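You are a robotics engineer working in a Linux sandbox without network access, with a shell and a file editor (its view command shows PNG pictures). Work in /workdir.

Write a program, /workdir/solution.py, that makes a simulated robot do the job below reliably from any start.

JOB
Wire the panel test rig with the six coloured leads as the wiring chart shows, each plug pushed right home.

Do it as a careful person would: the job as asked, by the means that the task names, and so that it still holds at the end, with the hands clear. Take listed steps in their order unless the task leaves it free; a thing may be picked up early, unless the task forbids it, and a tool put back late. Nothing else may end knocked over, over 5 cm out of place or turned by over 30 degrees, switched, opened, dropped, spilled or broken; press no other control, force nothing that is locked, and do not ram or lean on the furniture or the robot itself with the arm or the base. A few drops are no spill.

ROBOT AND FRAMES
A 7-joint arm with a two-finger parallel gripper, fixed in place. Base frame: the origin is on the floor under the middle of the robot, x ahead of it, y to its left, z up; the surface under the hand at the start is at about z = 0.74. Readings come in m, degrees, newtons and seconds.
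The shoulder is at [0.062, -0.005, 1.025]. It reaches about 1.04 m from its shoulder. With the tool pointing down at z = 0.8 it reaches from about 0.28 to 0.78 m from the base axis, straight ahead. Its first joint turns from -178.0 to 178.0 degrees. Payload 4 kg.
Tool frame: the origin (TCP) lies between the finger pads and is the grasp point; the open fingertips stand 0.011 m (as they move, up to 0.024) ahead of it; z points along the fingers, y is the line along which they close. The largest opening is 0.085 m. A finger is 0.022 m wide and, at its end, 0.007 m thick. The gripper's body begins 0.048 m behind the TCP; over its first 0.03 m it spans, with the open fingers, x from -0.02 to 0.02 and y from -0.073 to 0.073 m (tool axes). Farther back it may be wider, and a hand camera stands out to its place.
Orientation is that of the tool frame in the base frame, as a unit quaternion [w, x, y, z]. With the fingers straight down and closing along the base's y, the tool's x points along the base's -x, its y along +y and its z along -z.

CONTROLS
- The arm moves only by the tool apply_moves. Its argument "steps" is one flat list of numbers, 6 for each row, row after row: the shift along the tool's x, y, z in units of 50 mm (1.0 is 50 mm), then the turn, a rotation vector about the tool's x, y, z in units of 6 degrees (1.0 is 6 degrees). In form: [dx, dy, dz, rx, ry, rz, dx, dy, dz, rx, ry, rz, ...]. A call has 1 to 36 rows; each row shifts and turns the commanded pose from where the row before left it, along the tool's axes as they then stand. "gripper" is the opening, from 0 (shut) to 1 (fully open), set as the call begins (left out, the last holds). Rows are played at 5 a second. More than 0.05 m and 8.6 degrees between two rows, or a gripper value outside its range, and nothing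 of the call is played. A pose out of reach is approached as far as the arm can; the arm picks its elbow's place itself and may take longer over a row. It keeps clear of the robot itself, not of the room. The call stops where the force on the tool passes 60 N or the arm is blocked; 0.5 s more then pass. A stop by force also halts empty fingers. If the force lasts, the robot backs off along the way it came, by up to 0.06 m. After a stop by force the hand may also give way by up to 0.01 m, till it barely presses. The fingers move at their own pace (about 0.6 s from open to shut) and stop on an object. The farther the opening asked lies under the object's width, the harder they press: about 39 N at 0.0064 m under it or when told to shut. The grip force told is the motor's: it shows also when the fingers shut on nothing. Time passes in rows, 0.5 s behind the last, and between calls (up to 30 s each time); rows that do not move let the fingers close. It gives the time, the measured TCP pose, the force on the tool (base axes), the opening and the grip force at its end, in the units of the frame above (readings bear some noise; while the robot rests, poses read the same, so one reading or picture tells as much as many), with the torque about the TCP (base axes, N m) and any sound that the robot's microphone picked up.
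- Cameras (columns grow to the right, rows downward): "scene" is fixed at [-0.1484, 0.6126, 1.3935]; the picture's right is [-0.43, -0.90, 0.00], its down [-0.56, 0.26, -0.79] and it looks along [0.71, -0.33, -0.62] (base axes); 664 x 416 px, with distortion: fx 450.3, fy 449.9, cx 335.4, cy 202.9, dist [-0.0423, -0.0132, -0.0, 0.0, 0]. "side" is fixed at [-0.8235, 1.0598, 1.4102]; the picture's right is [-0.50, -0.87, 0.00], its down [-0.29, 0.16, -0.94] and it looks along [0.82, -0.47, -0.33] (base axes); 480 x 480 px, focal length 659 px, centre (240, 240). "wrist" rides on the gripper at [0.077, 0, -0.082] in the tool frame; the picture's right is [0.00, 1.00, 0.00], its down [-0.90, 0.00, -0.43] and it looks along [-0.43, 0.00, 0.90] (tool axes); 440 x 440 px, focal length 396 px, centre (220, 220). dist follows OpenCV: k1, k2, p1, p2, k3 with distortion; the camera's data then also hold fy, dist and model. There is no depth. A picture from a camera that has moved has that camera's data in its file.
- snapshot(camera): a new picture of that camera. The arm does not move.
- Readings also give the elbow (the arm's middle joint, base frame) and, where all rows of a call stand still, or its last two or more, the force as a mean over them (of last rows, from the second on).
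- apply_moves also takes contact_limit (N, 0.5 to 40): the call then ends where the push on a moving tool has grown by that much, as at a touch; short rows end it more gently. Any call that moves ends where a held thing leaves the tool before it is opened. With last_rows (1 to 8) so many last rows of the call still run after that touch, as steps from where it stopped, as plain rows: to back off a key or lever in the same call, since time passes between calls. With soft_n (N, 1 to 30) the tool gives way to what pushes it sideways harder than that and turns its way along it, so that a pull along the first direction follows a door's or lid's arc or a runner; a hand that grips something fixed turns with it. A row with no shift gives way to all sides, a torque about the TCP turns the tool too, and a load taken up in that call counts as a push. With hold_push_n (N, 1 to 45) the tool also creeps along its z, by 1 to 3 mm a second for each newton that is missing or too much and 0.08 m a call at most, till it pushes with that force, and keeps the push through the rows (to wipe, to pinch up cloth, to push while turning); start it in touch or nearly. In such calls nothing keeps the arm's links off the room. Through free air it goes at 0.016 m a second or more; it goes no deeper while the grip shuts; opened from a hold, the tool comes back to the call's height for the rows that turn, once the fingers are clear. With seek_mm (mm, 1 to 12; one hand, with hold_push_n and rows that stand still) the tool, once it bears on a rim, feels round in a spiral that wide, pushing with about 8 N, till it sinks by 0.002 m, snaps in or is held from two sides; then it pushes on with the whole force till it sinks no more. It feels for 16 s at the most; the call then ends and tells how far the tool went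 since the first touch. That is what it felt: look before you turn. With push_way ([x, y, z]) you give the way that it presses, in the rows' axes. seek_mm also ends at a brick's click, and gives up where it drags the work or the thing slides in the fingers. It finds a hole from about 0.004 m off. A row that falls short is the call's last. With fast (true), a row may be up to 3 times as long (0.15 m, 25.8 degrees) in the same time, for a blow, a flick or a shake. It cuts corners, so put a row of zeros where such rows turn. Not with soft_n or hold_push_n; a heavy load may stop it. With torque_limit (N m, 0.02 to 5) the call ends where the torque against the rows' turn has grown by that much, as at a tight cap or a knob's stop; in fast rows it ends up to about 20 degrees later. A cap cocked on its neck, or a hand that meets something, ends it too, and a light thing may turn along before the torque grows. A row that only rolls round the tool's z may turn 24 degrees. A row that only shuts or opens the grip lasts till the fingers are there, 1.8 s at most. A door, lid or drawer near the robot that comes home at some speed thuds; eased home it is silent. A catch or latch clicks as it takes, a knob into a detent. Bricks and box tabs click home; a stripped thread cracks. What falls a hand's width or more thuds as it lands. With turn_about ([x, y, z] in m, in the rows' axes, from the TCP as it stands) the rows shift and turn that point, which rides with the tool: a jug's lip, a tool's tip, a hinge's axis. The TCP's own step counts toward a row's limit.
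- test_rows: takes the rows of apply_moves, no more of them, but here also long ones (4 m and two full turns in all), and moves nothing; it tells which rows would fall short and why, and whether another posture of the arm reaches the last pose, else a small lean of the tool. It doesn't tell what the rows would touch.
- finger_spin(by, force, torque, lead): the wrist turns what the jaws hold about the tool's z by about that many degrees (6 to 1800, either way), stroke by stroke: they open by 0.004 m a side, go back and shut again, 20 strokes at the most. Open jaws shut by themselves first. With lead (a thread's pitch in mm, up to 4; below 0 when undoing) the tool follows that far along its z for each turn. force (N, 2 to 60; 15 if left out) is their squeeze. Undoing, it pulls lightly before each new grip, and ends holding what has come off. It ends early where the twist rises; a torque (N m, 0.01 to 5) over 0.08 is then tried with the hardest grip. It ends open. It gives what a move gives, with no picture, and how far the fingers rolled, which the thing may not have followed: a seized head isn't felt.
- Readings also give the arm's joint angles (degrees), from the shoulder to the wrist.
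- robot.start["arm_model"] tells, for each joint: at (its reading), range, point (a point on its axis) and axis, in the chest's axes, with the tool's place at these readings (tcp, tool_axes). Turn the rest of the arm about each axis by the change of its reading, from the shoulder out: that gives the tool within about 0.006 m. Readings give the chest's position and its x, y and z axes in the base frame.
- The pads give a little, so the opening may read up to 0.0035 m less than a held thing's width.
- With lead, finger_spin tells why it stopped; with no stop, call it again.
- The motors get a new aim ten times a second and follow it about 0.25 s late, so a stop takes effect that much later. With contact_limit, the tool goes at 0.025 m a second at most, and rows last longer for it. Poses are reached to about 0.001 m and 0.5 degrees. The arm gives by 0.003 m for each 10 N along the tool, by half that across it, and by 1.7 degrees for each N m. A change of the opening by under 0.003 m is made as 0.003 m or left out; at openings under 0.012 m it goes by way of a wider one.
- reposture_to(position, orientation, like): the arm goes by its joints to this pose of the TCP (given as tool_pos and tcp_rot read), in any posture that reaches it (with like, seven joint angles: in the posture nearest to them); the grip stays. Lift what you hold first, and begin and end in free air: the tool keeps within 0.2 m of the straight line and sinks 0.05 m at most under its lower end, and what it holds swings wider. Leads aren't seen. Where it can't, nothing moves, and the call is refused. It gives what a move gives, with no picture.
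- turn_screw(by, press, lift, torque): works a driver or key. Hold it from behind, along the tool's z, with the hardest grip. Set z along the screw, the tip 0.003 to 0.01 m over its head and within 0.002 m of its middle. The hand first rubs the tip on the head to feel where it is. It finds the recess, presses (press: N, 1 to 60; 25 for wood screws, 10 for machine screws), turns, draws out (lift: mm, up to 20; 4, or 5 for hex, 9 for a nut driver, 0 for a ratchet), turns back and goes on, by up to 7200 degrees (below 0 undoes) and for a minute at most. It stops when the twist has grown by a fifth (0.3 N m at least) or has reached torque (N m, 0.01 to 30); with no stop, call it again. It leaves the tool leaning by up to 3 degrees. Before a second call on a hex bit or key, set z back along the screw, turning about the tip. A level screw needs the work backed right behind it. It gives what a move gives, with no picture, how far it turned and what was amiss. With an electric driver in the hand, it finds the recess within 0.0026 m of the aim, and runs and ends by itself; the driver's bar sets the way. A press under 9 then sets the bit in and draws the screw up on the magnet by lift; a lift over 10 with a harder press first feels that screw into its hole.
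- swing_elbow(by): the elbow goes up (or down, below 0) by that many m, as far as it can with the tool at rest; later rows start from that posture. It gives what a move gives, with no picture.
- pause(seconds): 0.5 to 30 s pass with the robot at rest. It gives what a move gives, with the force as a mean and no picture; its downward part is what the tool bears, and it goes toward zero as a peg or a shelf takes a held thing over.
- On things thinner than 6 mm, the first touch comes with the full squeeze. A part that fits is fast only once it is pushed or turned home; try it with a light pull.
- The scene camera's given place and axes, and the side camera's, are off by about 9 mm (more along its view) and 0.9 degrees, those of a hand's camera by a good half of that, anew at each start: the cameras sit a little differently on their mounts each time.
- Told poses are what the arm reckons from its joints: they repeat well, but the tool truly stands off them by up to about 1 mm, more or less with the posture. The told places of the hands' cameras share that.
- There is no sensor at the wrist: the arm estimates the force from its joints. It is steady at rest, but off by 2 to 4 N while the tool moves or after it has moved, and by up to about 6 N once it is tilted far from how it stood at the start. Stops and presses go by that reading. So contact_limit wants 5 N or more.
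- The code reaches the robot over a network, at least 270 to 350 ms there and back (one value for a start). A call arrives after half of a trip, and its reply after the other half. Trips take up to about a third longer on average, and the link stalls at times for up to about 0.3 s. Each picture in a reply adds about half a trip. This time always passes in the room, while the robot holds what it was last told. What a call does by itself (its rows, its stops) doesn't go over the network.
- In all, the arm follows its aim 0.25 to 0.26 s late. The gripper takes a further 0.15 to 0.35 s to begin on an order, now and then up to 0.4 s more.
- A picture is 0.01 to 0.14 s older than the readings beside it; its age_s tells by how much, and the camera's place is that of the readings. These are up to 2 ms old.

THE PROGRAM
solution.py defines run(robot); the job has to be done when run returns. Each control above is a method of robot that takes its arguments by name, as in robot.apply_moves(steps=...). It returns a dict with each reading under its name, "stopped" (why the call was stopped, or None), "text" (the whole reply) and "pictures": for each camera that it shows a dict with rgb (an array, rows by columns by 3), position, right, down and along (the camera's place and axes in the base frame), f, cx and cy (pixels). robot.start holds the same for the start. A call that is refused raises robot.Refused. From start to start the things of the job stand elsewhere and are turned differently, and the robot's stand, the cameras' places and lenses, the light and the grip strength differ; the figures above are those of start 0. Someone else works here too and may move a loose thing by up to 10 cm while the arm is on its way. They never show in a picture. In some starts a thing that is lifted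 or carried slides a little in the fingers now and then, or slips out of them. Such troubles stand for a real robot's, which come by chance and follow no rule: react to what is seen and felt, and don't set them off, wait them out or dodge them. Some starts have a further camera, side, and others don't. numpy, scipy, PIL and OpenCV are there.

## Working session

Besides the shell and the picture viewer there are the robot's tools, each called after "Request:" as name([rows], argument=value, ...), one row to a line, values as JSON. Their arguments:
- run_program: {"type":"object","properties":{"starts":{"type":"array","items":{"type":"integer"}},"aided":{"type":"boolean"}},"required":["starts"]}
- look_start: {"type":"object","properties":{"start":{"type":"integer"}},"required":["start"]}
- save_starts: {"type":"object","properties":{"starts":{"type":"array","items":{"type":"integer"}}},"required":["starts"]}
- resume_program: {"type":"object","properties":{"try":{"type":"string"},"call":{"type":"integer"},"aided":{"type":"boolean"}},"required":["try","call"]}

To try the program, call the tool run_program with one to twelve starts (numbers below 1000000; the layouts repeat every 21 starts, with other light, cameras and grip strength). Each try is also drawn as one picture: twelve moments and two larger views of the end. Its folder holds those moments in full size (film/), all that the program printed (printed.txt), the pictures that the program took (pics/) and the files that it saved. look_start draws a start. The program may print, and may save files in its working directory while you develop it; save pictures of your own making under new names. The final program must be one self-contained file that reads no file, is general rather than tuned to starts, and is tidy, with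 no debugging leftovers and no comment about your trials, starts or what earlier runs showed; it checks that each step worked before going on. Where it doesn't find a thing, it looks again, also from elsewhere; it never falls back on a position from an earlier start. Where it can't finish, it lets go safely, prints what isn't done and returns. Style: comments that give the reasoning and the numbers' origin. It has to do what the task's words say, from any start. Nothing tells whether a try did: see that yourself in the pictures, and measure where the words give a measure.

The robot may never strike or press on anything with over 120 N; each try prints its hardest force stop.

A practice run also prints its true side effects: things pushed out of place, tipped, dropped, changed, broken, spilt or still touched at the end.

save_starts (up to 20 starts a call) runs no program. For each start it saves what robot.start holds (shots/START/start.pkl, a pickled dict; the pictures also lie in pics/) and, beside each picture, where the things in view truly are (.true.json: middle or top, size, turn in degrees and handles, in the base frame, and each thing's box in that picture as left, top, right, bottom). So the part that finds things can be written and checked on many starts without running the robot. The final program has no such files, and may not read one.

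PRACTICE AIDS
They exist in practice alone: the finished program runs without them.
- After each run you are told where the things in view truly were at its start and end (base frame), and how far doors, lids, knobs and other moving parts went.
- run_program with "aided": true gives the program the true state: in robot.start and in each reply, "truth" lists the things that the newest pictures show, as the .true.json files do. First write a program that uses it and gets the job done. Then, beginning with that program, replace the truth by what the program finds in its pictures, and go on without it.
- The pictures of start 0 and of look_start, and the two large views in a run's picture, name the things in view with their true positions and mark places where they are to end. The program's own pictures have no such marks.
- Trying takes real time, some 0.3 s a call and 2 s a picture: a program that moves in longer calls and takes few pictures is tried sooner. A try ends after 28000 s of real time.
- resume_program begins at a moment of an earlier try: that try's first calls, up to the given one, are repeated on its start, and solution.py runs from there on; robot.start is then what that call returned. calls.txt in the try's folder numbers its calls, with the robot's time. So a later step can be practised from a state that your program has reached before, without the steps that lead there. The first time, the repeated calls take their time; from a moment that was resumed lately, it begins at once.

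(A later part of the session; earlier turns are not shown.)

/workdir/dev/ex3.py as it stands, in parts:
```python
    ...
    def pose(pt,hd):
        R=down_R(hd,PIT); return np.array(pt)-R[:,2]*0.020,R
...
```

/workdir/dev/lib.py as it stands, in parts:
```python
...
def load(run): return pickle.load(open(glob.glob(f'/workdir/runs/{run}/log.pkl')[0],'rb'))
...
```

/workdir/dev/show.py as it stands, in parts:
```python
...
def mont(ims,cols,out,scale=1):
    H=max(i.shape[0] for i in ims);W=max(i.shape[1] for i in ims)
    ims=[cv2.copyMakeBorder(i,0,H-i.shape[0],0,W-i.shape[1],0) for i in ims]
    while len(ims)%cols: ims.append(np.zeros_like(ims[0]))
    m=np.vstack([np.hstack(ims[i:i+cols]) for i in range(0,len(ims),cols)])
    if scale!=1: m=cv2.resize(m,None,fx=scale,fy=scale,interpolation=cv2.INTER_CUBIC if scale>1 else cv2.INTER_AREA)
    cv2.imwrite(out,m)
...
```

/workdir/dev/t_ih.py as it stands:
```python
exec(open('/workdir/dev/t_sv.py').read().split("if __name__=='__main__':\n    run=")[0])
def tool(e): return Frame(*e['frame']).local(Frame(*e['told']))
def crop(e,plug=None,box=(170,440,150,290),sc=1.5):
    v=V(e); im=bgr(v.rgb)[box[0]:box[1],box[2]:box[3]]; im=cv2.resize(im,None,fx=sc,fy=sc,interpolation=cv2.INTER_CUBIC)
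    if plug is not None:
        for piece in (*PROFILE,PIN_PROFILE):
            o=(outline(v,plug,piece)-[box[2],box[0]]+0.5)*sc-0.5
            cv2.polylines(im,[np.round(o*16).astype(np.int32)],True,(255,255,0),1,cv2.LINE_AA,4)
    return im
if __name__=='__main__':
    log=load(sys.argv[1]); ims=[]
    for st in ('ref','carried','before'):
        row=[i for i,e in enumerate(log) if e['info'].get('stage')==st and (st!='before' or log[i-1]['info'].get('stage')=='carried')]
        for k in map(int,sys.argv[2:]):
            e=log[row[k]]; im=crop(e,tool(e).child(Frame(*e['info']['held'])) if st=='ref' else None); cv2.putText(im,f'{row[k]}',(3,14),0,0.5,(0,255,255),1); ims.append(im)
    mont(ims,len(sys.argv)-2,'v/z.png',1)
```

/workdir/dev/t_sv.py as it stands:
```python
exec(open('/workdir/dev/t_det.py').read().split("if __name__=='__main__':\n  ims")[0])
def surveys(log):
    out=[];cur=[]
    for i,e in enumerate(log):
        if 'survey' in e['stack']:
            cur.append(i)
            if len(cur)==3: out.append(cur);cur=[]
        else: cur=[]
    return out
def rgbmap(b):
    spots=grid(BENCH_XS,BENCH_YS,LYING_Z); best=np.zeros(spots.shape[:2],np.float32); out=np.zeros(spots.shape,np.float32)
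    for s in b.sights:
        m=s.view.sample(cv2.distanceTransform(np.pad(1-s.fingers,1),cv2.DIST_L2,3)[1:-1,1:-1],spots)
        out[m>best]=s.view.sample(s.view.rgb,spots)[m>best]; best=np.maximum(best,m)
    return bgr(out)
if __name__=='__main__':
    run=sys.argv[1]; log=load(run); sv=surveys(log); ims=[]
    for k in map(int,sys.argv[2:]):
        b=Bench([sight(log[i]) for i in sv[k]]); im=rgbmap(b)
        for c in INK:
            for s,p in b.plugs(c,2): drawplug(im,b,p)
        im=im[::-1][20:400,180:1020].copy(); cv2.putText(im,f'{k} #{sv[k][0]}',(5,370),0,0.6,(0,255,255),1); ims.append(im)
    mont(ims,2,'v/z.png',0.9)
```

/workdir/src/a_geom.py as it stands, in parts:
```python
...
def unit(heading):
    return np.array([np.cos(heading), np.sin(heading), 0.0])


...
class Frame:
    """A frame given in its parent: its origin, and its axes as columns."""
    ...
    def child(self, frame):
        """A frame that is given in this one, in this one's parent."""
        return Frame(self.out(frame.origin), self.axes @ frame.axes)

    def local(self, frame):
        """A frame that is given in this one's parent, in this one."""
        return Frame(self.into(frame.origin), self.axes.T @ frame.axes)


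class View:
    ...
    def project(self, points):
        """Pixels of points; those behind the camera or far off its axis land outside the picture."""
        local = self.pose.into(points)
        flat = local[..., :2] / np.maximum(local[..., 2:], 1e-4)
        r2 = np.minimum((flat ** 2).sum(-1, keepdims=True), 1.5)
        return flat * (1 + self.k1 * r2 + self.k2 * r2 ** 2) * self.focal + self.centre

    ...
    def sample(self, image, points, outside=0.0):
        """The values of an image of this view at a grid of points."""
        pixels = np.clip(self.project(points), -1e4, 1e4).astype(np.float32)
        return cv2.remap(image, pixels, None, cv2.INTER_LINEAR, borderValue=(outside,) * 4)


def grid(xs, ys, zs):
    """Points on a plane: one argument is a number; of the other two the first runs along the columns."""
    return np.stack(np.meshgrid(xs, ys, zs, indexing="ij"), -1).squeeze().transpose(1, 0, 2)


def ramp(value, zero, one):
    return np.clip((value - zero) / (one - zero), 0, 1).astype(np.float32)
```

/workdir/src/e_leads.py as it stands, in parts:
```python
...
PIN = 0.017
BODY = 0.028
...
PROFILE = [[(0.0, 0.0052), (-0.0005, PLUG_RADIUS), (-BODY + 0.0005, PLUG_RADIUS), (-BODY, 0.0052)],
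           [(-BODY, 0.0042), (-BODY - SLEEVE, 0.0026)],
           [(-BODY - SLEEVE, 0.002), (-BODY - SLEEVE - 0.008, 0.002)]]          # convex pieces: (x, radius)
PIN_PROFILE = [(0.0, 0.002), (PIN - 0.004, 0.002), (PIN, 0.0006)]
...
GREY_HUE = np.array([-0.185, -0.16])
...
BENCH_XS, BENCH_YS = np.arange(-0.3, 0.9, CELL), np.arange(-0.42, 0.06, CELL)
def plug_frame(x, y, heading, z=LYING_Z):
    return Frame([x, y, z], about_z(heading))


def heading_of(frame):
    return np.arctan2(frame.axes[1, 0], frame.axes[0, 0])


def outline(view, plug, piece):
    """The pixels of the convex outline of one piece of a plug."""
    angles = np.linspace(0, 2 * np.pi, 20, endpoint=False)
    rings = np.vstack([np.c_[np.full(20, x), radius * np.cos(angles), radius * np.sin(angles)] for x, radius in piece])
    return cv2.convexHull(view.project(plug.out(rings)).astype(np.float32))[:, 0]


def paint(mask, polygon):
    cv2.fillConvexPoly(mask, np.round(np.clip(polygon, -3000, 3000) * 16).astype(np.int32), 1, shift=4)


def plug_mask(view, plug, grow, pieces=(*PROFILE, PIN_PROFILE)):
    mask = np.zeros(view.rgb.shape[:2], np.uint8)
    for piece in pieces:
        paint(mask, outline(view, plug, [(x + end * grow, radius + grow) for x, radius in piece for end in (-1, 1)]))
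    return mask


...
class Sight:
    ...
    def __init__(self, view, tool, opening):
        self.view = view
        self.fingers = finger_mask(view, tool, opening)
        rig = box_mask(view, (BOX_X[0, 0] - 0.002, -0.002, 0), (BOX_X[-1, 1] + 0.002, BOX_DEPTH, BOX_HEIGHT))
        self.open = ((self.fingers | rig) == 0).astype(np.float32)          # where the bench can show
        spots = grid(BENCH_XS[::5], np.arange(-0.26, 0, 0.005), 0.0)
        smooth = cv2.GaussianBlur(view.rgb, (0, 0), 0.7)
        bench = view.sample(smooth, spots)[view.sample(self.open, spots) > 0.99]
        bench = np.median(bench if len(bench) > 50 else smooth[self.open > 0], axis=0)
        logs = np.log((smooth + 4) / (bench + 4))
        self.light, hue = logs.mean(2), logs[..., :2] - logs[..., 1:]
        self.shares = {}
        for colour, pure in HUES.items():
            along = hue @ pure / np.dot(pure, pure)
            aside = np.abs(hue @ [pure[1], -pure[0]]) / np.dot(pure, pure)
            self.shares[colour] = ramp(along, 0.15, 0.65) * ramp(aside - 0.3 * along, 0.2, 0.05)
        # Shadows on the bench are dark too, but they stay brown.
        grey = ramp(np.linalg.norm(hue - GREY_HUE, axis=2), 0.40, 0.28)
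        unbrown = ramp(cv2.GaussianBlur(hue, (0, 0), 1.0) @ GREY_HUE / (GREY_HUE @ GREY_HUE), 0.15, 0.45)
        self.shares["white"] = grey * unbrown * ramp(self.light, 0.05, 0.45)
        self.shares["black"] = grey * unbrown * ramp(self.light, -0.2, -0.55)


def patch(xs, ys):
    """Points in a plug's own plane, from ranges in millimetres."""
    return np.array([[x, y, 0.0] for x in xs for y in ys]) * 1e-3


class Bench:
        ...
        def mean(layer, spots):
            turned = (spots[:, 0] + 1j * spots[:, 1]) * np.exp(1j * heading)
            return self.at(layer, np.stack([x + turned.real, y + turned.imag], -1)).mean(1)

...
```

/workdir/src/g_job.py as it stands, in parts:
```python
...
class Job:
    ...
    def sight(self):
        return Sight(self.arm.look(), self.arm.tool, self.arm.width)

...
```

View /workdir/v/z.png

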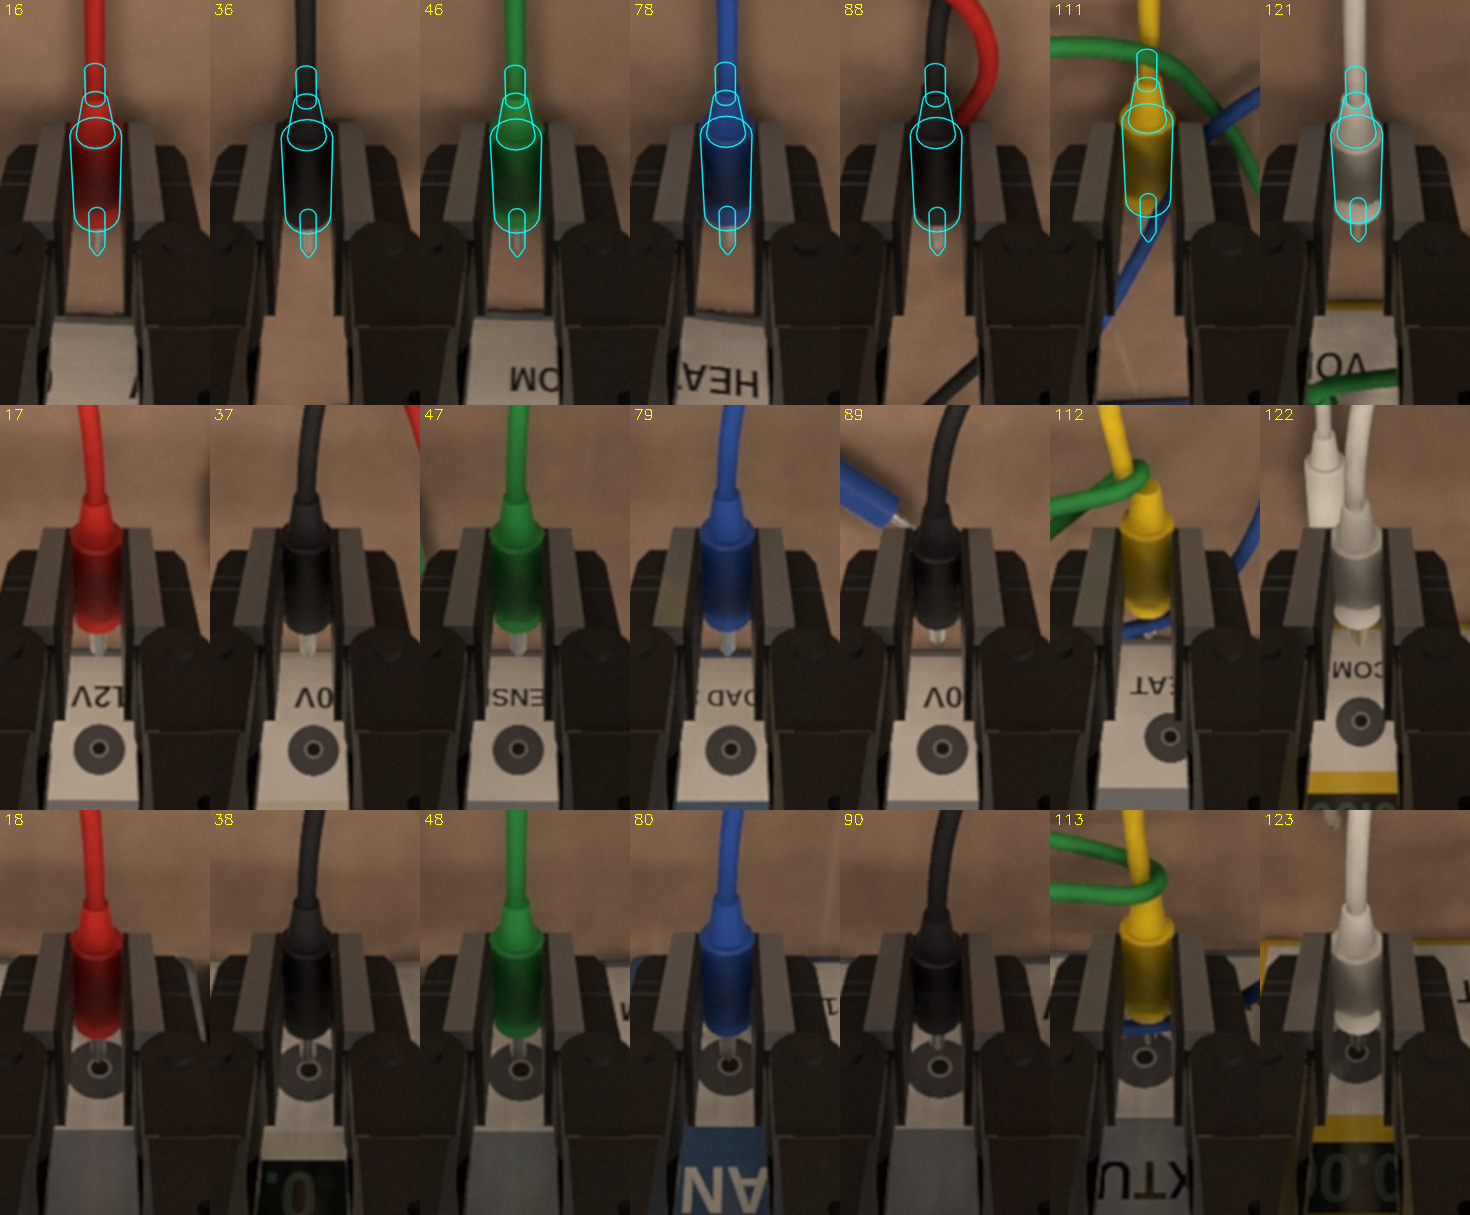

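```bash
cd /workdir && cat > dev/t_w.py <<'EOF'
exec(open('/workdir/dev/t_ih.py').read().split("if __name__=='__main__':\n    log=load(sys.argv[1]); ims=[]\n    for st")[0])
ims=[];ims2=[]
for a in sys.argv[1:]:
    run,i=a.split(':'); e=load(run)[int(i)]; s=sight(e); im=bgr(s.view.rgb); im[cv2.Canny(s.fingers*255,1,2)>0]=(0,255,255)
    ims.append(im[60:400,100:340]); s.open[:]=1; ims2.append(vis(s)[60:400,100:340])
mont(ims+ims2,len(ims),'v/z.png',1)
EOF
python dev/t_w.py 009_start2:136 009_start2:137 009_start27:120 009_start27:122 009_start27:87 009_start4:75
```

```text
(no output)
```

View /workdir/v/z.png

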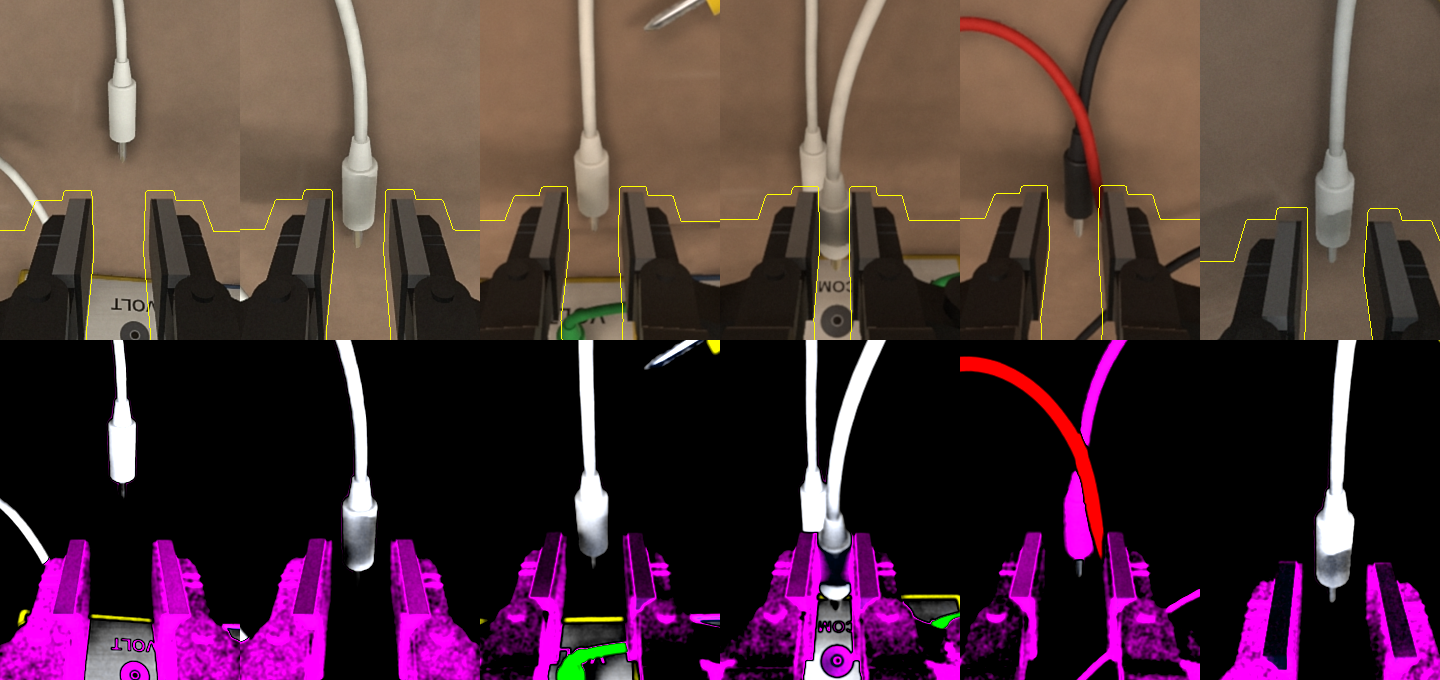

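```bash
cd /workdir && cat > dev/t_w2.py <<'EOF'
exec(open('/workdir/dev/t_ih.py').read().split("if __name__=='__main__':\n    log=load(sys.argv[1]); ims=[]\n    for st")[0])
def hl(s):
    view=s.view; spots = grid(BENCH_XS[::5], np.arange(-0.26, 0, 0.005), 0.0)
    smooth = cv2.GaussianBlur(view.rgb, (0, 0), 0.7)
    bench = np.median(view.sample(smooth, spots)[view.sample(s.open, spots) > 0.99],axis=0)
    logs = np.log((smooth + 4) / (bench + 4)); hue=logs[..., :2] - logs[..., 1:]
    return bench,logs.mean(2),hue
for run in ('009_start2','009_start4','009_start27'):
    log=load(run)
    for i,e in enumerate(log):
        if e['info'].get('stage')=='ref' and e['info']['colour'] in('white','black'):
            plug=tool(e).child(Frame(*e['info']['held']))
            for j in (i-2,i-1,i):
                s=sight(log[j]); b,l,h=hl(s); m=cv2.erode(plug_mask(s.view,plug,0,PROFILE[:2]),np.ones((7,7)))>0
                u=cv2.GaussianBlur(h,(0,0),1)@GREY_HUE/(GREY_HUE@GREY_HUE)
                bg=(s.open>0)&(np.max(list(s.shares.values()),0)<0.05)&(l<-0.15)&(cv2.dilate(m.astype(np.uint8),np.ones((15,15)))==0)
                print(run,j,e['info']['colour'],b.round(),'light',np.percentile(l[m],[3,50,97]).round(2),'unb',np.percentile(u[m],[3,50,97]).round(2),'hue',np.median(h[m],0).round(2),'| shadow l',np.percentile(l[bg],[1]).round(2) if bg.any() else '',np.percentile(u[bg],[50,99]).round(2) if bg.any() else '')
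EOF
python dev/t_w2.py
```

```text
009_start2 14 black [151. 125. 103.] light [-1.03 -0.79 -0.61] unb [0.76 0.97 1.03] hue [-0.17 -0.17] | shadow l [-0.84] [-0.01  0.23]
009_start2 15 black [126. 105.  86.] light [-1.22 -0.96 -0.77] unb [0.59 0.85 1.02] hue [-0.16 -0.14] | shadow l [-1.24] [-0.02  0.2 ]
009_start2 16 black [129. 107.  89.] light [-2.43 -1.27 -0.88] unb [0.51 0.83 1.05] hue [-0.15 -0.14] | shadow l [-1.27] [-0.03  0.16]
009_start2 54 white [140. 116.  95.] light [-0.04  0.62  0.69] unb [0.5  0.88 0.9 ] hue [-0.17 -0.13] | shadow l [-0.87] [0.02 0.4 ]
009_start2 55 white [119.  99.  81.] light [0.12 0.4  0.63] unb [0.44 0.81 0.89] hue [-0.17 -0.11] | shadow l [-0.94] [-0.04  0.26]
009_start2 56 white [131. 109.  90.] light [-0.67 -0.01  0.52] unb [0.38 0.77 0.85] hue [-0.16 -0.1 ] | shadow l [-0.95] [-0.06  0.19]
009_start4 34 black [113.  94.  80.] light [-1.13 -0.84 -0.54] unb [0.61 1.02 1.12] hue [-0.18 -0.18] | shadow l [-0.91] [0.02 0.18]
009_start4 35 black [112.  94.  79.] light [-1.25 -1.01 -0.67] unb [0.47 0.94 1.12] hue [-0.17 -0.16] | shadow l [-1.29] [0.03 0.18]
009_start4 36 black [109.  92.  78.] light [-2.14 -1.23 -0.79] unb [0.63 0.95 1.14] hue [-0.17 -0.16] | shadow l [-1.26] [0.02 0.17]
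009_start4 54 black [122. 104.  88.] light [-1.37 -0.9  -0.35] unb [0.43 0.96 1.04] hue [-0.16 -0.16] | shadow l [-0.62] [-0.    0.14]
009_start4 55 black [106.  89.  75.] light [-1.64 -1.14 -0.68] unb [0.4  0.92 1.07] hue [-0.17 -0.14] | shadow l [-0.73] [0.01 0.12]
009_start4 56 black [107.  89.  75.] light [-2.4  -1.31 -0.58] unb [0.62 0.98 1.2 ] hue [-0.19 -0.16] | shadow l [-0.73] [0.03 0.11]
009_start4 74 white [96. 81. 68.] light [0.51 0.65 0.69] unb [0.86 0.91 0.93] hue [-0.17 -0.14] | shadow l [-0.69] [0.01 0.33]
009_start4 75 white [100.  85.  71.] light [0.17 0.52 0.67] unb [0.75 0.86 0.9 ] hue [-0.17 -0.13] | shadow l [-0.56] [-0.02  0.27]
009_start4 76 white [96. 81. 68.] light [-0.59  0.21  0.65] unb [0.77 0.87 0.92] hue [-0.17 -0.13] | shadow l [-0.62] [-0.01  0.26]
009_start4 94 white [99. 84. 71.] light [0.5  0.7  0.74] unb [0.8  0.88 0.91] hue [-0.17 -0.13] | shadow l [-0.46] [-0.03  0.28]
009_start4 95 white [94. 80. 68.] light [0.32 0.47 0.63] unb [0.75 0.85 0.88] hue [-0.16 -0.13] | shadow l [-0.46] [-0.07  0.13]
009_start4 96 white [95. 82. 69.] light [-0.5   0.2   0.51] unb [0.7  0.83 0.9 ] hue [-0.16 -0.12] | shadow l [-0.61] [-0.1   0.14]
009_start27 34 black [146. 111.  85.] light [-0.99 -0.85 -0.6 ] unb [0.5  0.97 1.06] hue [-0.17 -0.17] | shadow l [-0.97] [0.01 0.19]
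009_start27 35 black [132. 100.  77.] light [-1.23 -1.08 -0.69] unb [0.39 0.81 1.04] hue [-0.15 -0.13] | shadow l [-1.61] [0.   0.17]
009_start27 36 black [130.  99.  76.] light [-2.51 -1.38 -0.98] unb [0.5  0.79 1.04] hue [-0.15 -0.13] | shadow l [-1.74] [-0.02  0.16]
009_start27 86 black [127.  95.  73.] light [-1.3  -0.92 -0.39] unb [-2.62  0.92  1.04] hue [-0.16 -0.16] | shadow l [-0.61] [0.02 0.22]
009_start27 87 black [131.  99.  76.] light [-1.4  -1.11 -0.37] unb [-2.46  0.78  1.03] hue [-0.14 -0.13] | shadow l [-0.8] [0.01 0.2 ]
009_start27 88 black [125.  94.  73.] light [-2.38 -1.36 -0.93] unb [0.39 0.83 1.05] hue [-0.15 -0.14] | shadow l [-0.91] [0.01 0.19]
009_start27 119 white [122.  93.  71.] light [0.5  0.6  0.69] unb [0.84 0.92 0.94] hue [-0.18 -0.14] | shadow l [-0.64] [-0.01  0.39]
009_start27 120 white [131. 101.  77.] light [0.17 0.44 0.63] unb [0.72 0.83 0.9 ] hue [-0.16 -0.12] | shadow l [-0.96] [-0.04  0.22]
009_start27 121 white [112.  86.  65.] light [-0.34  0.24  0.55] unb [0.76 0.85 0.93] hue [-0.16 -0.13] | shadow l [-0.97] [-0.06  0.23]
```

```bash
cd /workdir && python - <<'EOF'
s=open('src/e_leads.py').read()
old=s[s.index("        unbrown = ramp("):s.index("def patch(")]
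new='''        unbrown = cv2.GaussianBlur(hue, (0, 0), 1.0) @ GREY_HUE / (GREY_HUE @ GREY_HUE)
        self.shares["white"] = grey * ramp(unbrown, 0.3, 0.6) * ramp(self.light, -0.4, -0.05)
        self.shares["black"] = grey * ramp(unbrown, 0.15, 0.45) * ramp(self.light, -0.25, -0.55)


def sampled(image, pixels):
    return cv2.remap(image, pixels.astype(np.float32), None, cv2.INTER_LINEAR)


def rim_points(view, plug):
    """Points of a plug (in its frame) that lie on its outline in the picture, and the outline's outward normals."""
    points, normals = [], []
    shapes = [outline(view, plug, piece) for piece in PROFILE]
    for piece, shape in zip(PROFILE[:2], shapes):
        ring = rings(piece)
        pixels = view.project(plug.out(ring))
        order = cv2.convexHull(pixels.astype(np.float32), returnPoints=False)[:, 0]
        order = np.r_[order, order[0]]
        lengths = np.r_[0, np.cumsum(np.linalg.norm(np.diff(pixels[order], axis=0), axis=1))]
        rim = np.stack([np.interp(np.arange(0, lengths[-1], 1.5), lengths, ring[order, k]) for k in range(3)], 1)
        pixels = view.project(plug.out(rim))
        normal = (np.roll(pixels, -1, 0) - np.roll(pixels, 1, 0))[:, ::-1] * [1, -1]
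        normal /= np.linalg.norm(normal, axis=1, keepdims=True)
        normal *= np.sign(np.sum(normal * (pixels - pixels.mean(0))))
        bare = [all(cv2.pointPolygonTest(other, tuple(map(float, pixel)), True) < -1 for other in shapes if other is not shape)
                for pixel in pixels]
        points.append(rim[bare])
        normals.append(normal[bare])
    return np.vstack(points), np.vstack(normals)


def nudged(plug, change):
    """A plug's frame after a shift (3 values), a pitch and a yaw about the middle of its body."""
    middle = np.array([-BODY / 2, 0, 0])
    turn = Rotation.from_rotvec([0, change[3], change[4]]).as_matrix()
    return plug.child(Frame(middle + change[:3] - turn @ middle, turn))


def fit_held_plug(sight, colour, plug):
    """The pose of the plug between the fingers, found near `plug`, and how well its outline shows (0 to 1).

    The pads keep it from shifting or turning sideways. Its length in the picture then tells its pitch,
    and its width how far it is from the camera.
    """
    view = sight.view
    image = np.sqrt(cv2.GaussianBlur(view.rgb, (0, 0), 0.8) / view.rgb.mean())
    own = cv2.dilate(sight.shares[colour], np.ones((3, 3)))
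    usual = np.array([0.006, 0.001, 0.002, 0.15, 0.03])        # how far a plug may be off, in each way

    def clarity(frames, reach):
        pixels = view.project([frame.out(points) for frame in frames])
        inner, outer = pixels - reach * normals, pixels + reach * normals
        contrast = np.linalg.norm(sampled(image, inner) - sampled(image, outer), axis=2)
        return np.tanh(contrast / 0.35) * sampled(own, inner - normals) @ weights

    best = np.zeros(5)
    for coarse in (True, False):
        points, normals = rim_points(view, nudged(plug, best))
        weights = 0.25 + np.abs(normals[:, 1])                  # the long sides tell little of the length
        weights /= weights.sum()
        if coarse:
            changes = np.array([[x, y, z, pitch, 0] for x in np.arange(-0.012, 0.0121, 0.001) for y in (-0.0007, 0.0007)
                                for z in (-0.004, -0.002, 0, 0.002, 0.004) for pitch in np.radians(np.arange(-24, 25, 2))])
            scores = clarity([nudged(plug, change) for change in changes], 2.0)
            best = changes[np.argmax(scores - 0.01 * ((changes / usual) ** 2).sum(1))]
        best = usual * minimize(lambda x: 0.004 * x @ x - clarity([nudged(plug, x * usual)], 1.0)[0], best / usual,
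                                method="Nelder-Mead",
                                options={"initial_simplex": best / usual + 0.2 * np.eye(6, 5), "xatol": 0.01, "fatol": 1e-4}).x
    return nudged(plug, best), clarity([nudged(plug, best)], 1.5)[0]


'''
s=s.replace(old,new)
old=s[s.index("def outline("):s.index("def paint(")]
new='''def rings(piece):
    angles = np.linspace(0, 2 * np.pi, 24, endpoint=False)
    return np.vstack([np.c_[np.full(24, x), radius * np.cos(angles), radius * np.sin(angles)] for x, radius in piece])


def outline(view, plug, piece):
    """The pixels of the convex outline of one piece of a plug."""
    return cv2.convexHull(view.project(plug.out(rings(piece))).astype(np.float32))[:, 0]


'''
s=s.replace(old,new)
open('src/e_leads.py','w').write(s)
EOF
cat > dev/t_fit.py <<'EOF'
exec(open('/workdir/dev/t_ih.py').read().split("if __name__=='__main__':\n    log=load(sys.argv[1]); ims=[]\n    for st")[0])
def desc(p0,p):
    d=p0.local(p); return np.round(d.out([-0.014,0,0])*1e3+[14,0,0],1), np.round(np.degrees(Rotation.from_matrix(d.axes).as_rotvec()[1:]),1), np.round(d.out([PIN,0,0])[1:]*1e3,1)
if __name__=='__main__':
  ims=[]
  for run in sys.argv[1:]:
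    log=load(run)
    for i,e in enumerate(log):
        if e['info'].get('stage')=='ref':
            out=f"{run[4:]} {i} {e['info']['colour']:6s}"
            for j in (i,i+1):
                e=log[j]; p0=tool(e).child(Frame(*e['info']['held'])); t=time.time(); p,sc=fit_held_plug(sight(e),e['info']['colour'],p0)
                out+=' | %s %s tip%s %.2f'%(*desc(p0,p),sc)
                if j>i: ims.append(crop(e,p,(200,360,180,260),2))
            print(out)
  print(time.time()-t); mont(ims,10,'v/z.png',0.9)
EOF
python dev/t_fit.py 009_start27 009_start4 009_start2
```

```text
start27 16 red    | [-1.5  0.2 -0. ] [-1.7  0.3] tip[0.4 0.9] 0.68 | [ 0.9 -0.1 -2. ] [-3.9  0.3] tip[0. 0.] 0.76
start27 26 red    | [-2.   0.1  0.6] [-0.9 -0.3] tip[-0.1  1.1] 0.69 | [-1.1  0.1  0.2] [-0.9 -0.4] tip[-0.2  0.7] 0.77
start27 36 black  | [ 0.5 -0.1 -2.4] [-5.5  0.2] tip[-0.   0.5] 0.74 | [ 1.1  0.1 -2.6] [-4.8  0.3] tip[0.3 0. ] 0.80
start27 46 green  | [-2.4  0.2  0.1] [-2.   0.3] tip[0.4 1.2] 0.61 | [-0.9 -0.  -1. ] [-3.3  0.2] tip[0.1 0.8] 0.71
start27 68 green  | [-2.4  0.3  0.2] [-0.8  0.3] tip[0.5 0.7] 0.59 | [-2.6  0.3  0.4] [-0.6  0.1] tip[0.4 0.8] 0.69
start27 78 blue   | [-3.2  0.2  0.7] [-2.  -0.3] tip[0.1 1.8] 0.65 | [-2.7  0.1  0.4] [-2.5 -0.1] tip[0.  1.7] 0.74
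start27 88 black  | [-0.3 -0.1 -2.2] [-4.3  0.5] tip[0.2 0.2] 0.68 | [-1.5  0.2  0.8] [ 6.1 -0.3] tip[-0.  -2.5] 0.72
start27 101 blue   | [-3.7  0.5  0.4] [-2.   0.1] tip[0.6 1.5] 0.66 | [-3.6  0.3  0.6] [-1.3  0.1] tip[0.3 1.3] 0.76
start27 111 yellow | [-4.2 -0.8  2.1] [ 2.2 -3.1] tip[-2.5  0.9] 0.72 | [-1.3  0.2  0.6] [0.4 0.1] tip[0.3 0.3] 0.74
start27 121 white  | [ 1. -0. -1.] [-5.6  0.3] tip[0.1 2. ] 0.79 | [-0.6  0.  -0.2] [-3.7  0.3] tip[0.2 1.8] 0.67
start27 131 yellow | [-2.5 -0.3  0.1] [-4.2  0.3] tip[-0.1  2.3] 0.74 | [-2.6  0.4  0.8] [-1.3 -0.2] tip[0.3 1.5] 0.69
start4 16 red    | [-2.8 -0.7 -0. ] [-2.4 -0. ] tip[-0.7  1.3] 0.68 | [-2.2 -0.6 -0.1] [-2.5  0.2] tip[-0.5  1.3] 0.76
start4 26 blue   | [-4.3 -0.5  0. ] [-2.4  0.6] tip[-0.2  1.4] 0.72 | [-4.1 -0.4 -0. ] [-2.3  0.5] tip[-0.2  1.2] 0.75
start4 36 black  | [-0.6 -0.7 -1.8] [-5.   0.3] tip[-0.6  0.9] 0.80 | [-0.5 -0.5 -2. ] [-5.2  0.3] tip[-0.4  0.8] 0.80
start4 46 red    | [-0.3 -0.8 -1.8] [-3.6  0.4] tip[-0.5  0.1] 0.69 | [-0.4 -1.  -1.7] [-3.1  0.6] tip[-0.7 -0. ] 0.76
start4 56 black  | [-1.2 -0.6 -1.4] [-3.6  0.2] tip[-0.5  0.5] 0.71 | [ 1.8 -0.6 -2.8] [-5.5  0.3] tip[-0.4  0.2] 0.79
start4 66 green  | [-2.3 -0.6 -0.9] [-2.2  0.1] tip[-0.6  0.3] 0.64 | [-2.1 -0.4 -0.2] [-2.2  0.4] tip[-0.2  1. ] 0.66
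start4 76 white  | [-3.  -0.6  0.4] [-2.  -0.2] tip[-0.7  1.5] 0.68 | [-3.3 -1.2  0.5] [-1.7 -0.5] tip[-1.5  1.4] 0.66
start4 86 yellow | [-4.9 -1.   2.5] [ 0.6 -0.4] tip[-1.2  2.2] 0.71 | [-3.2 -1.1  1.3] [-1.1 -0.6] tip[-1.4  1.9] 0.74
start4 96 white  | [-5.8 -0.5  1.9] [-1.2 -0.4] tip[-0.7  2.5] 0.77 | [-6.5 -0.5  2.1] [-0.4 -0.5] tip[-0.8  2.3] 0.60
start4 116 yellow | [ 4.3 -0.7  0.3] [-3.2  0.1] tip[-0.7  2.1] 0.71 | [ 4.7 -0.9  0.4] [-2.   0.1] tip[-0.8  1.4] 0.73
start4 129 green  | [-3.8 -0.6  0.2] [-1.   0.3] tip[-0.4  0.8] 0.59 | [-4.3 -0.6  1.2] [ 0.2 -0.4] tip[-0.8  1.1] 0.70
start4 139 blue   | [ 0.5 -1.1 -1.7] [-4.2  0.2] tip[-1.   0.6] 0.68 | [-2.2 -0.5  0.2] [-1.7  0.7] tip[-0.1  1.2] 0.68
start4 154 yellow | [-7.8 -0.9 -1.7] [22.7  0.8] tip[ -0.4 -13.7] 0.61 | [-2.9 -0.9  0.5] [-1.2 -0. ] tip[-0.9  1.2] 0.73
start2 16 black  | [-2.6  0.5 -0.1] [-2.2  0. ] tip[0.5 1.1] 0.72 | [ 0.9  0.5 -2.5] [-5.1 -0.4] tip[0.3 0.3] 0.82
start2 26 red    | [-2.4  0.5  0.2] [-1.3 -0.4] tip[0.3 0.9] 0.73 | [-0.9  0.6 -0.4] [-2.2 -0.1] tip[0.5 0.8] 0.80
start2 36 red    | [-3.6  0.3  0.7] [-1.  -0.4] tip[0.1 1.2] 0.74 | [-1.1  0.3 -1.2] [-3.4 -0.3] tip[0.2 0.7] 0.79
start2 46 blue   | [-4.2  0.4  0.2] [1.  0.7] tip[ 0.7 -0.4] 0.69 | [-4.   0.6  0.4] [1.  0.1] tip[ 0.7 -0.1] 0.79
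start2 56 white  | [-6.4  0.7  1.2] [-1.4 -0.1] tip[0.6 2. ] 0.72 | [-3.9  0.5 -0.5] [-4.1 -0.2] tip[0.4 1.7] 0.57
start2 66 yellow | [-2.3  0.8  0.3] [-2.  -0.3] tip[0.6 1.3] 0.75 | [-1.8  0.4  0.3] [-1.6  0. ] tip[0.4 1.1] 0.74
start2 76 green  | [-3.1  0.7  0.1] [-1.4  0.3] tip[0.8 0.8] 0.68 | [-2.9  0.5  0.2] [-1.3 -0. ] tip[0.5 0.9] 0.76
start2 86 yellow | [-3.8  0.3  0.6] [-1.8  0.2] tip[0.4 1.6] 0.72 | [-3.3  0.4  0.4] [-1.2  0.3] tip[0.5 1. ] 0.71
0.2024383544921875
```

View /workdir/v/z.png

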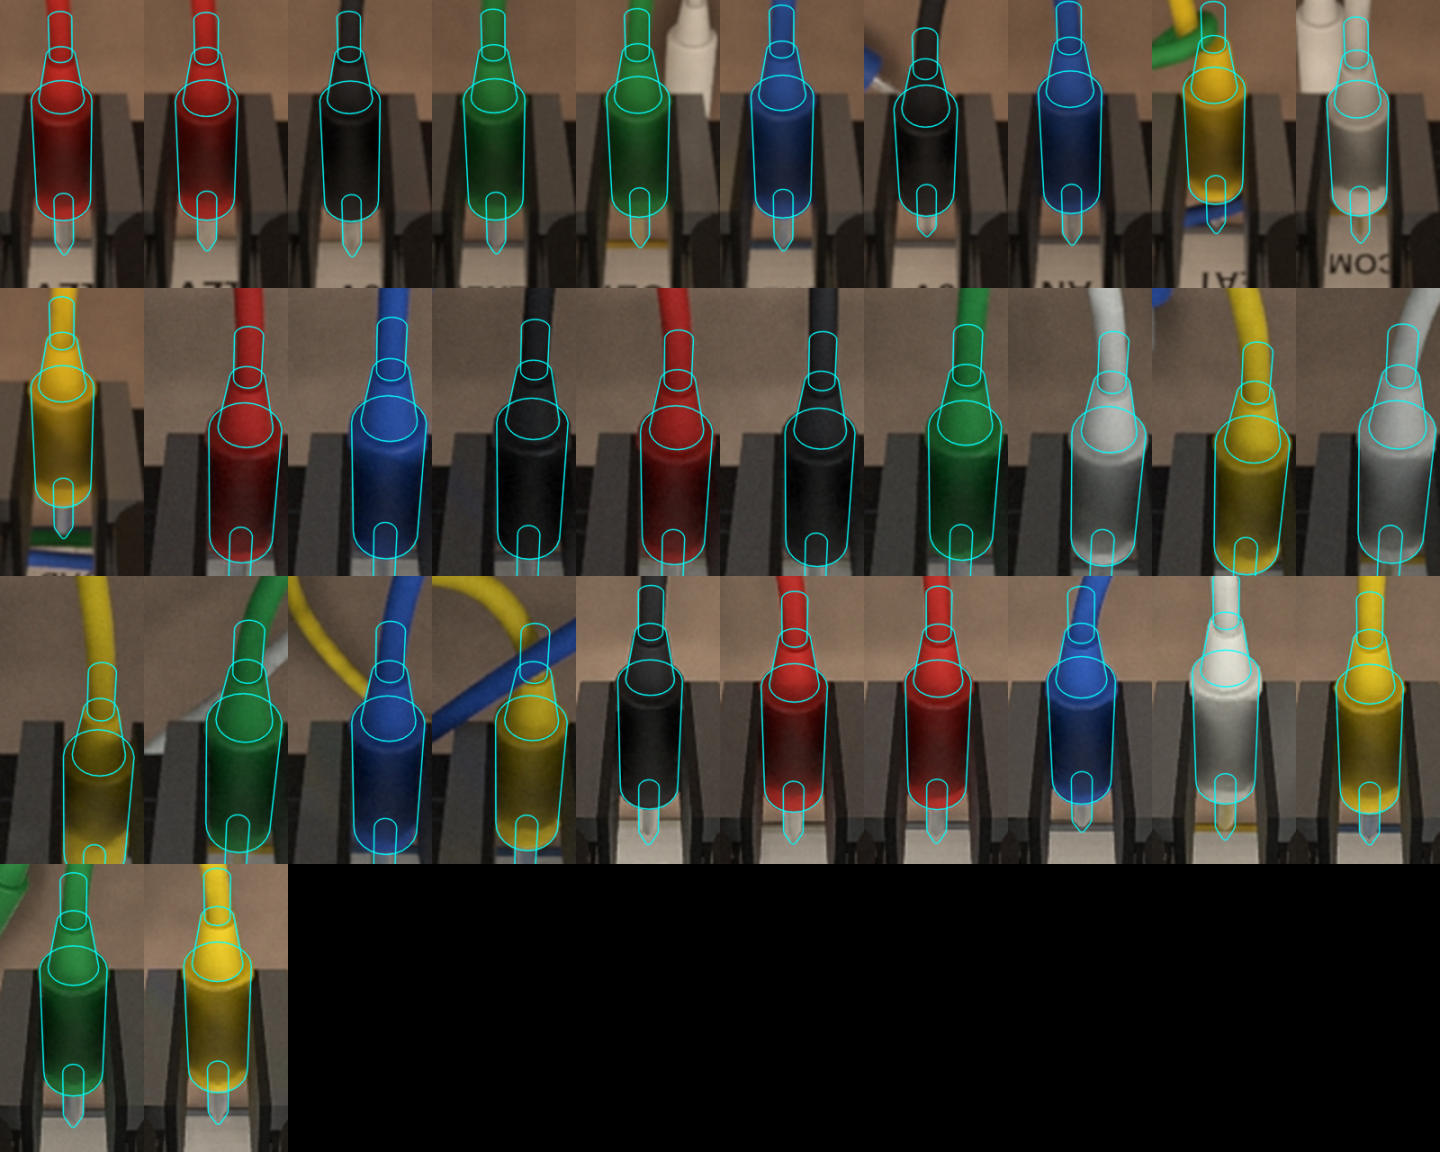

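```bash
cd /workdir && cat > dev/t_zoom.py <<'EOF'
exec(open('/workdir/dev/t_ih.py').read().split("if __name__=='__main__':\n    log=load(sys.argv[1]); ims=[]\n    for st")[0])
log=load('009_start2'); ims=[]
for i in (66,56):
  e=log[i]; plug=tool(e).child(Frame(*e['info']['held']))
  for j in (i-2,i-1,i):
    v=V(log[j]); c=v.project(plug.out([-0.012,0,0])); d=np.linalg.norm(v.pose.origin-plug.origin); h=int(0.03/d*396); w=int(0.011/d*396)
    b=(int(c[1])-h,int(c[1])+h,int(c[0])-w,int(c[0])+w); sc=660/(2*h)
    a=crop(log[j],None,b,sc)
    for piece in (*PROFILE,PIN_PROFILE):
        for q in (v.project(plug.out(rings(piece)))-[b[2],b[0]]+0.5)*sc-0.5: cv2.circle(a,(int(round(q[0])),int(round(q[1]))),1,(255,0,0),-1)
    ims.append(a)
mont(ims,6,'v/z.png',1)
EOF
python dev/t_zoom.py
```

```text
(no output)
```

View /workdir/v/z.png

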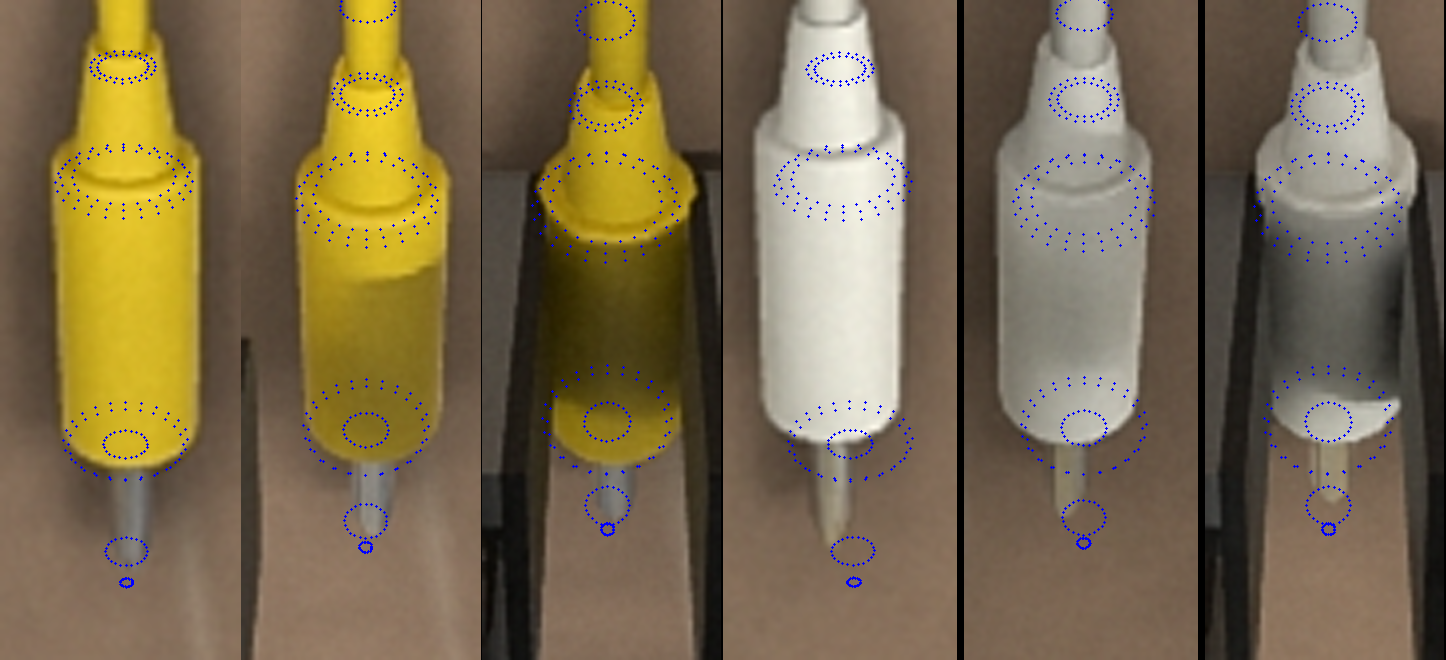

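```bash
cd /workdir && cat > dev/t_shape.py <<'EOF'
exec(open('/workdir/dev/t_ih.py').read().split("if __name__=='__main__':\n    log=load(sys.argv[1]); ims=[]\n    for st")[0])
items=[]
for run,idx in (('009_start27',(16,26,46,68,78,101,131)),('009_start4',(16,26,46,66,76,86,96,129)),('009_start2',(26,36,56,66,76,86))):
    log=load(run)
    for i in idx:
        e=log[i]; plug=tool(e).child(Frame(*e['info']['held'])); ss=[sight(log[j]) for j in (i-2,i-1)]
        items.append([e['info']['colour'],np.array([plug.origin[0],plug.origin[1],heading_of(plug)])-[*(0.002*unit(heading_of(plug)))[:2],0],ss])
def prof(s):
    R,L,c,r0,r1,l,z=s*1e-3
    return [[(0,R-c),(-c,R),(-L+c,R),(-L,R-c)],[(-L,r0),(-L-l,r1)],[(-L-l,0.0022),(-L-l-0.008,0.0022)]]
def contour(view,plug,P):
    global PROFILE; PROFILE=P; return rim_points(view,plug)
s=np.array([5.9,29.5,0.7,4.3,3.0,10,5.9])
for it in range(5):
    obs=[]; P0=prof(s)
    for k,(c,pose,ss) in enumerate(items):
        for sg in ss:
            plug=plug_frame(*pose,s[6]*1e-3); pts,nrm=contour(sg.view,plug,P0); px=sg.view.project(plug.out(pts))
            ts=np.arange(-6,6.01,0.25) if it<2 else np.arange(-3,3.01,0.25); im=cv2.GaussianBlur(sg.view.rgb,(0,0),0.7)
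            q=px[:,None]+ts[None,:,None]*nrm[:,None]
            g=np.linalg.norm(sampled(im,q-0.5*nrm[:,None])-sampled(im,q+0.5*nrm[:,None]),axis=2)*sampled(sg.shares[c],q-2*nrm[:,None])*(1.1-sampled(sg.shares[c],q+2.5*nrm[:,None]))
            w=np.maximum(g-0.6*g.max(1,keepdims=True),0); t=(w*ts).sum(1)/(w.sum(1)+1e-9); ok=g.max(1)>8
            obs.append((k,sg.view,(px+t[:,None]*nrm)[ok],nrm[ok],pts[ok]))
    def morph(pts,s2):
        P=prof(s2); body=pts[:,0]>-s[1]*1e-3+1e-6; r=np.hypot(pts[:,1],pts[:,2]); body|=r>s[3]*1e-3+2e-4
        out=pts.copy()
        for m,a,b in ((body,P0[0],P[0]),(~body,P0[1],P[1])):
            a=np.array(a)[::-1];b=np.array(b)[::-1]; x=pts[m,0]
            out[m,0]=np.interp(x,a[:,0],b[:,0]); out[m,1:]*=(np.interp(x,a[:,0],b[:,1])/np.interp(x,a[:,0],a[:,1]))[:,None]
        return out
    def res(x):
        s2=x[:7]; ps=x[7:].reshape(-1,3)*[1e-3,1e-3,1e-2]
        return np.concatenate([((v.project(plug_frame(*ps[k],s2[6]*1e-3).out(morph(pts,s2)))-e)*n).sum(1) for k,v,e,n,pts in obs])
    x0=np.r_[s,(np.array([i[1] for i in items])/[1e-3,1e-3,1e-2]).ravel()]
    f=least_squares(res,x0,loss='cauchy',f_scale=0.5,max_nfev=12); s=f.x[:7].copy()
    for i,p in zip(items,f.x[7:].reshape(-1,3)*[1e-3,1e-3,1e-2]): i[1]=p
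    print(s.round(2),np.median(np.abs(f.fun)).round(3))
EOF
python dev/t_shape.py
```

```text
[ 5.88 28.38  0.64  4.25  2.69 10.09  5.3 ] 0.345
[ 5.93 27.33  0.04  4.33  2.78 10.5   4.85] 0.275
[ 5.93 27.56  0.15  4.31  2.78 10.38  4.86] 0.277
[ 5.93 27.53  0.14  4.31  2.76 10.51  4.86] 0.277
[ 5.93 27.55  0.15  4.32  2.77 10.46  4.86] 0.276
```

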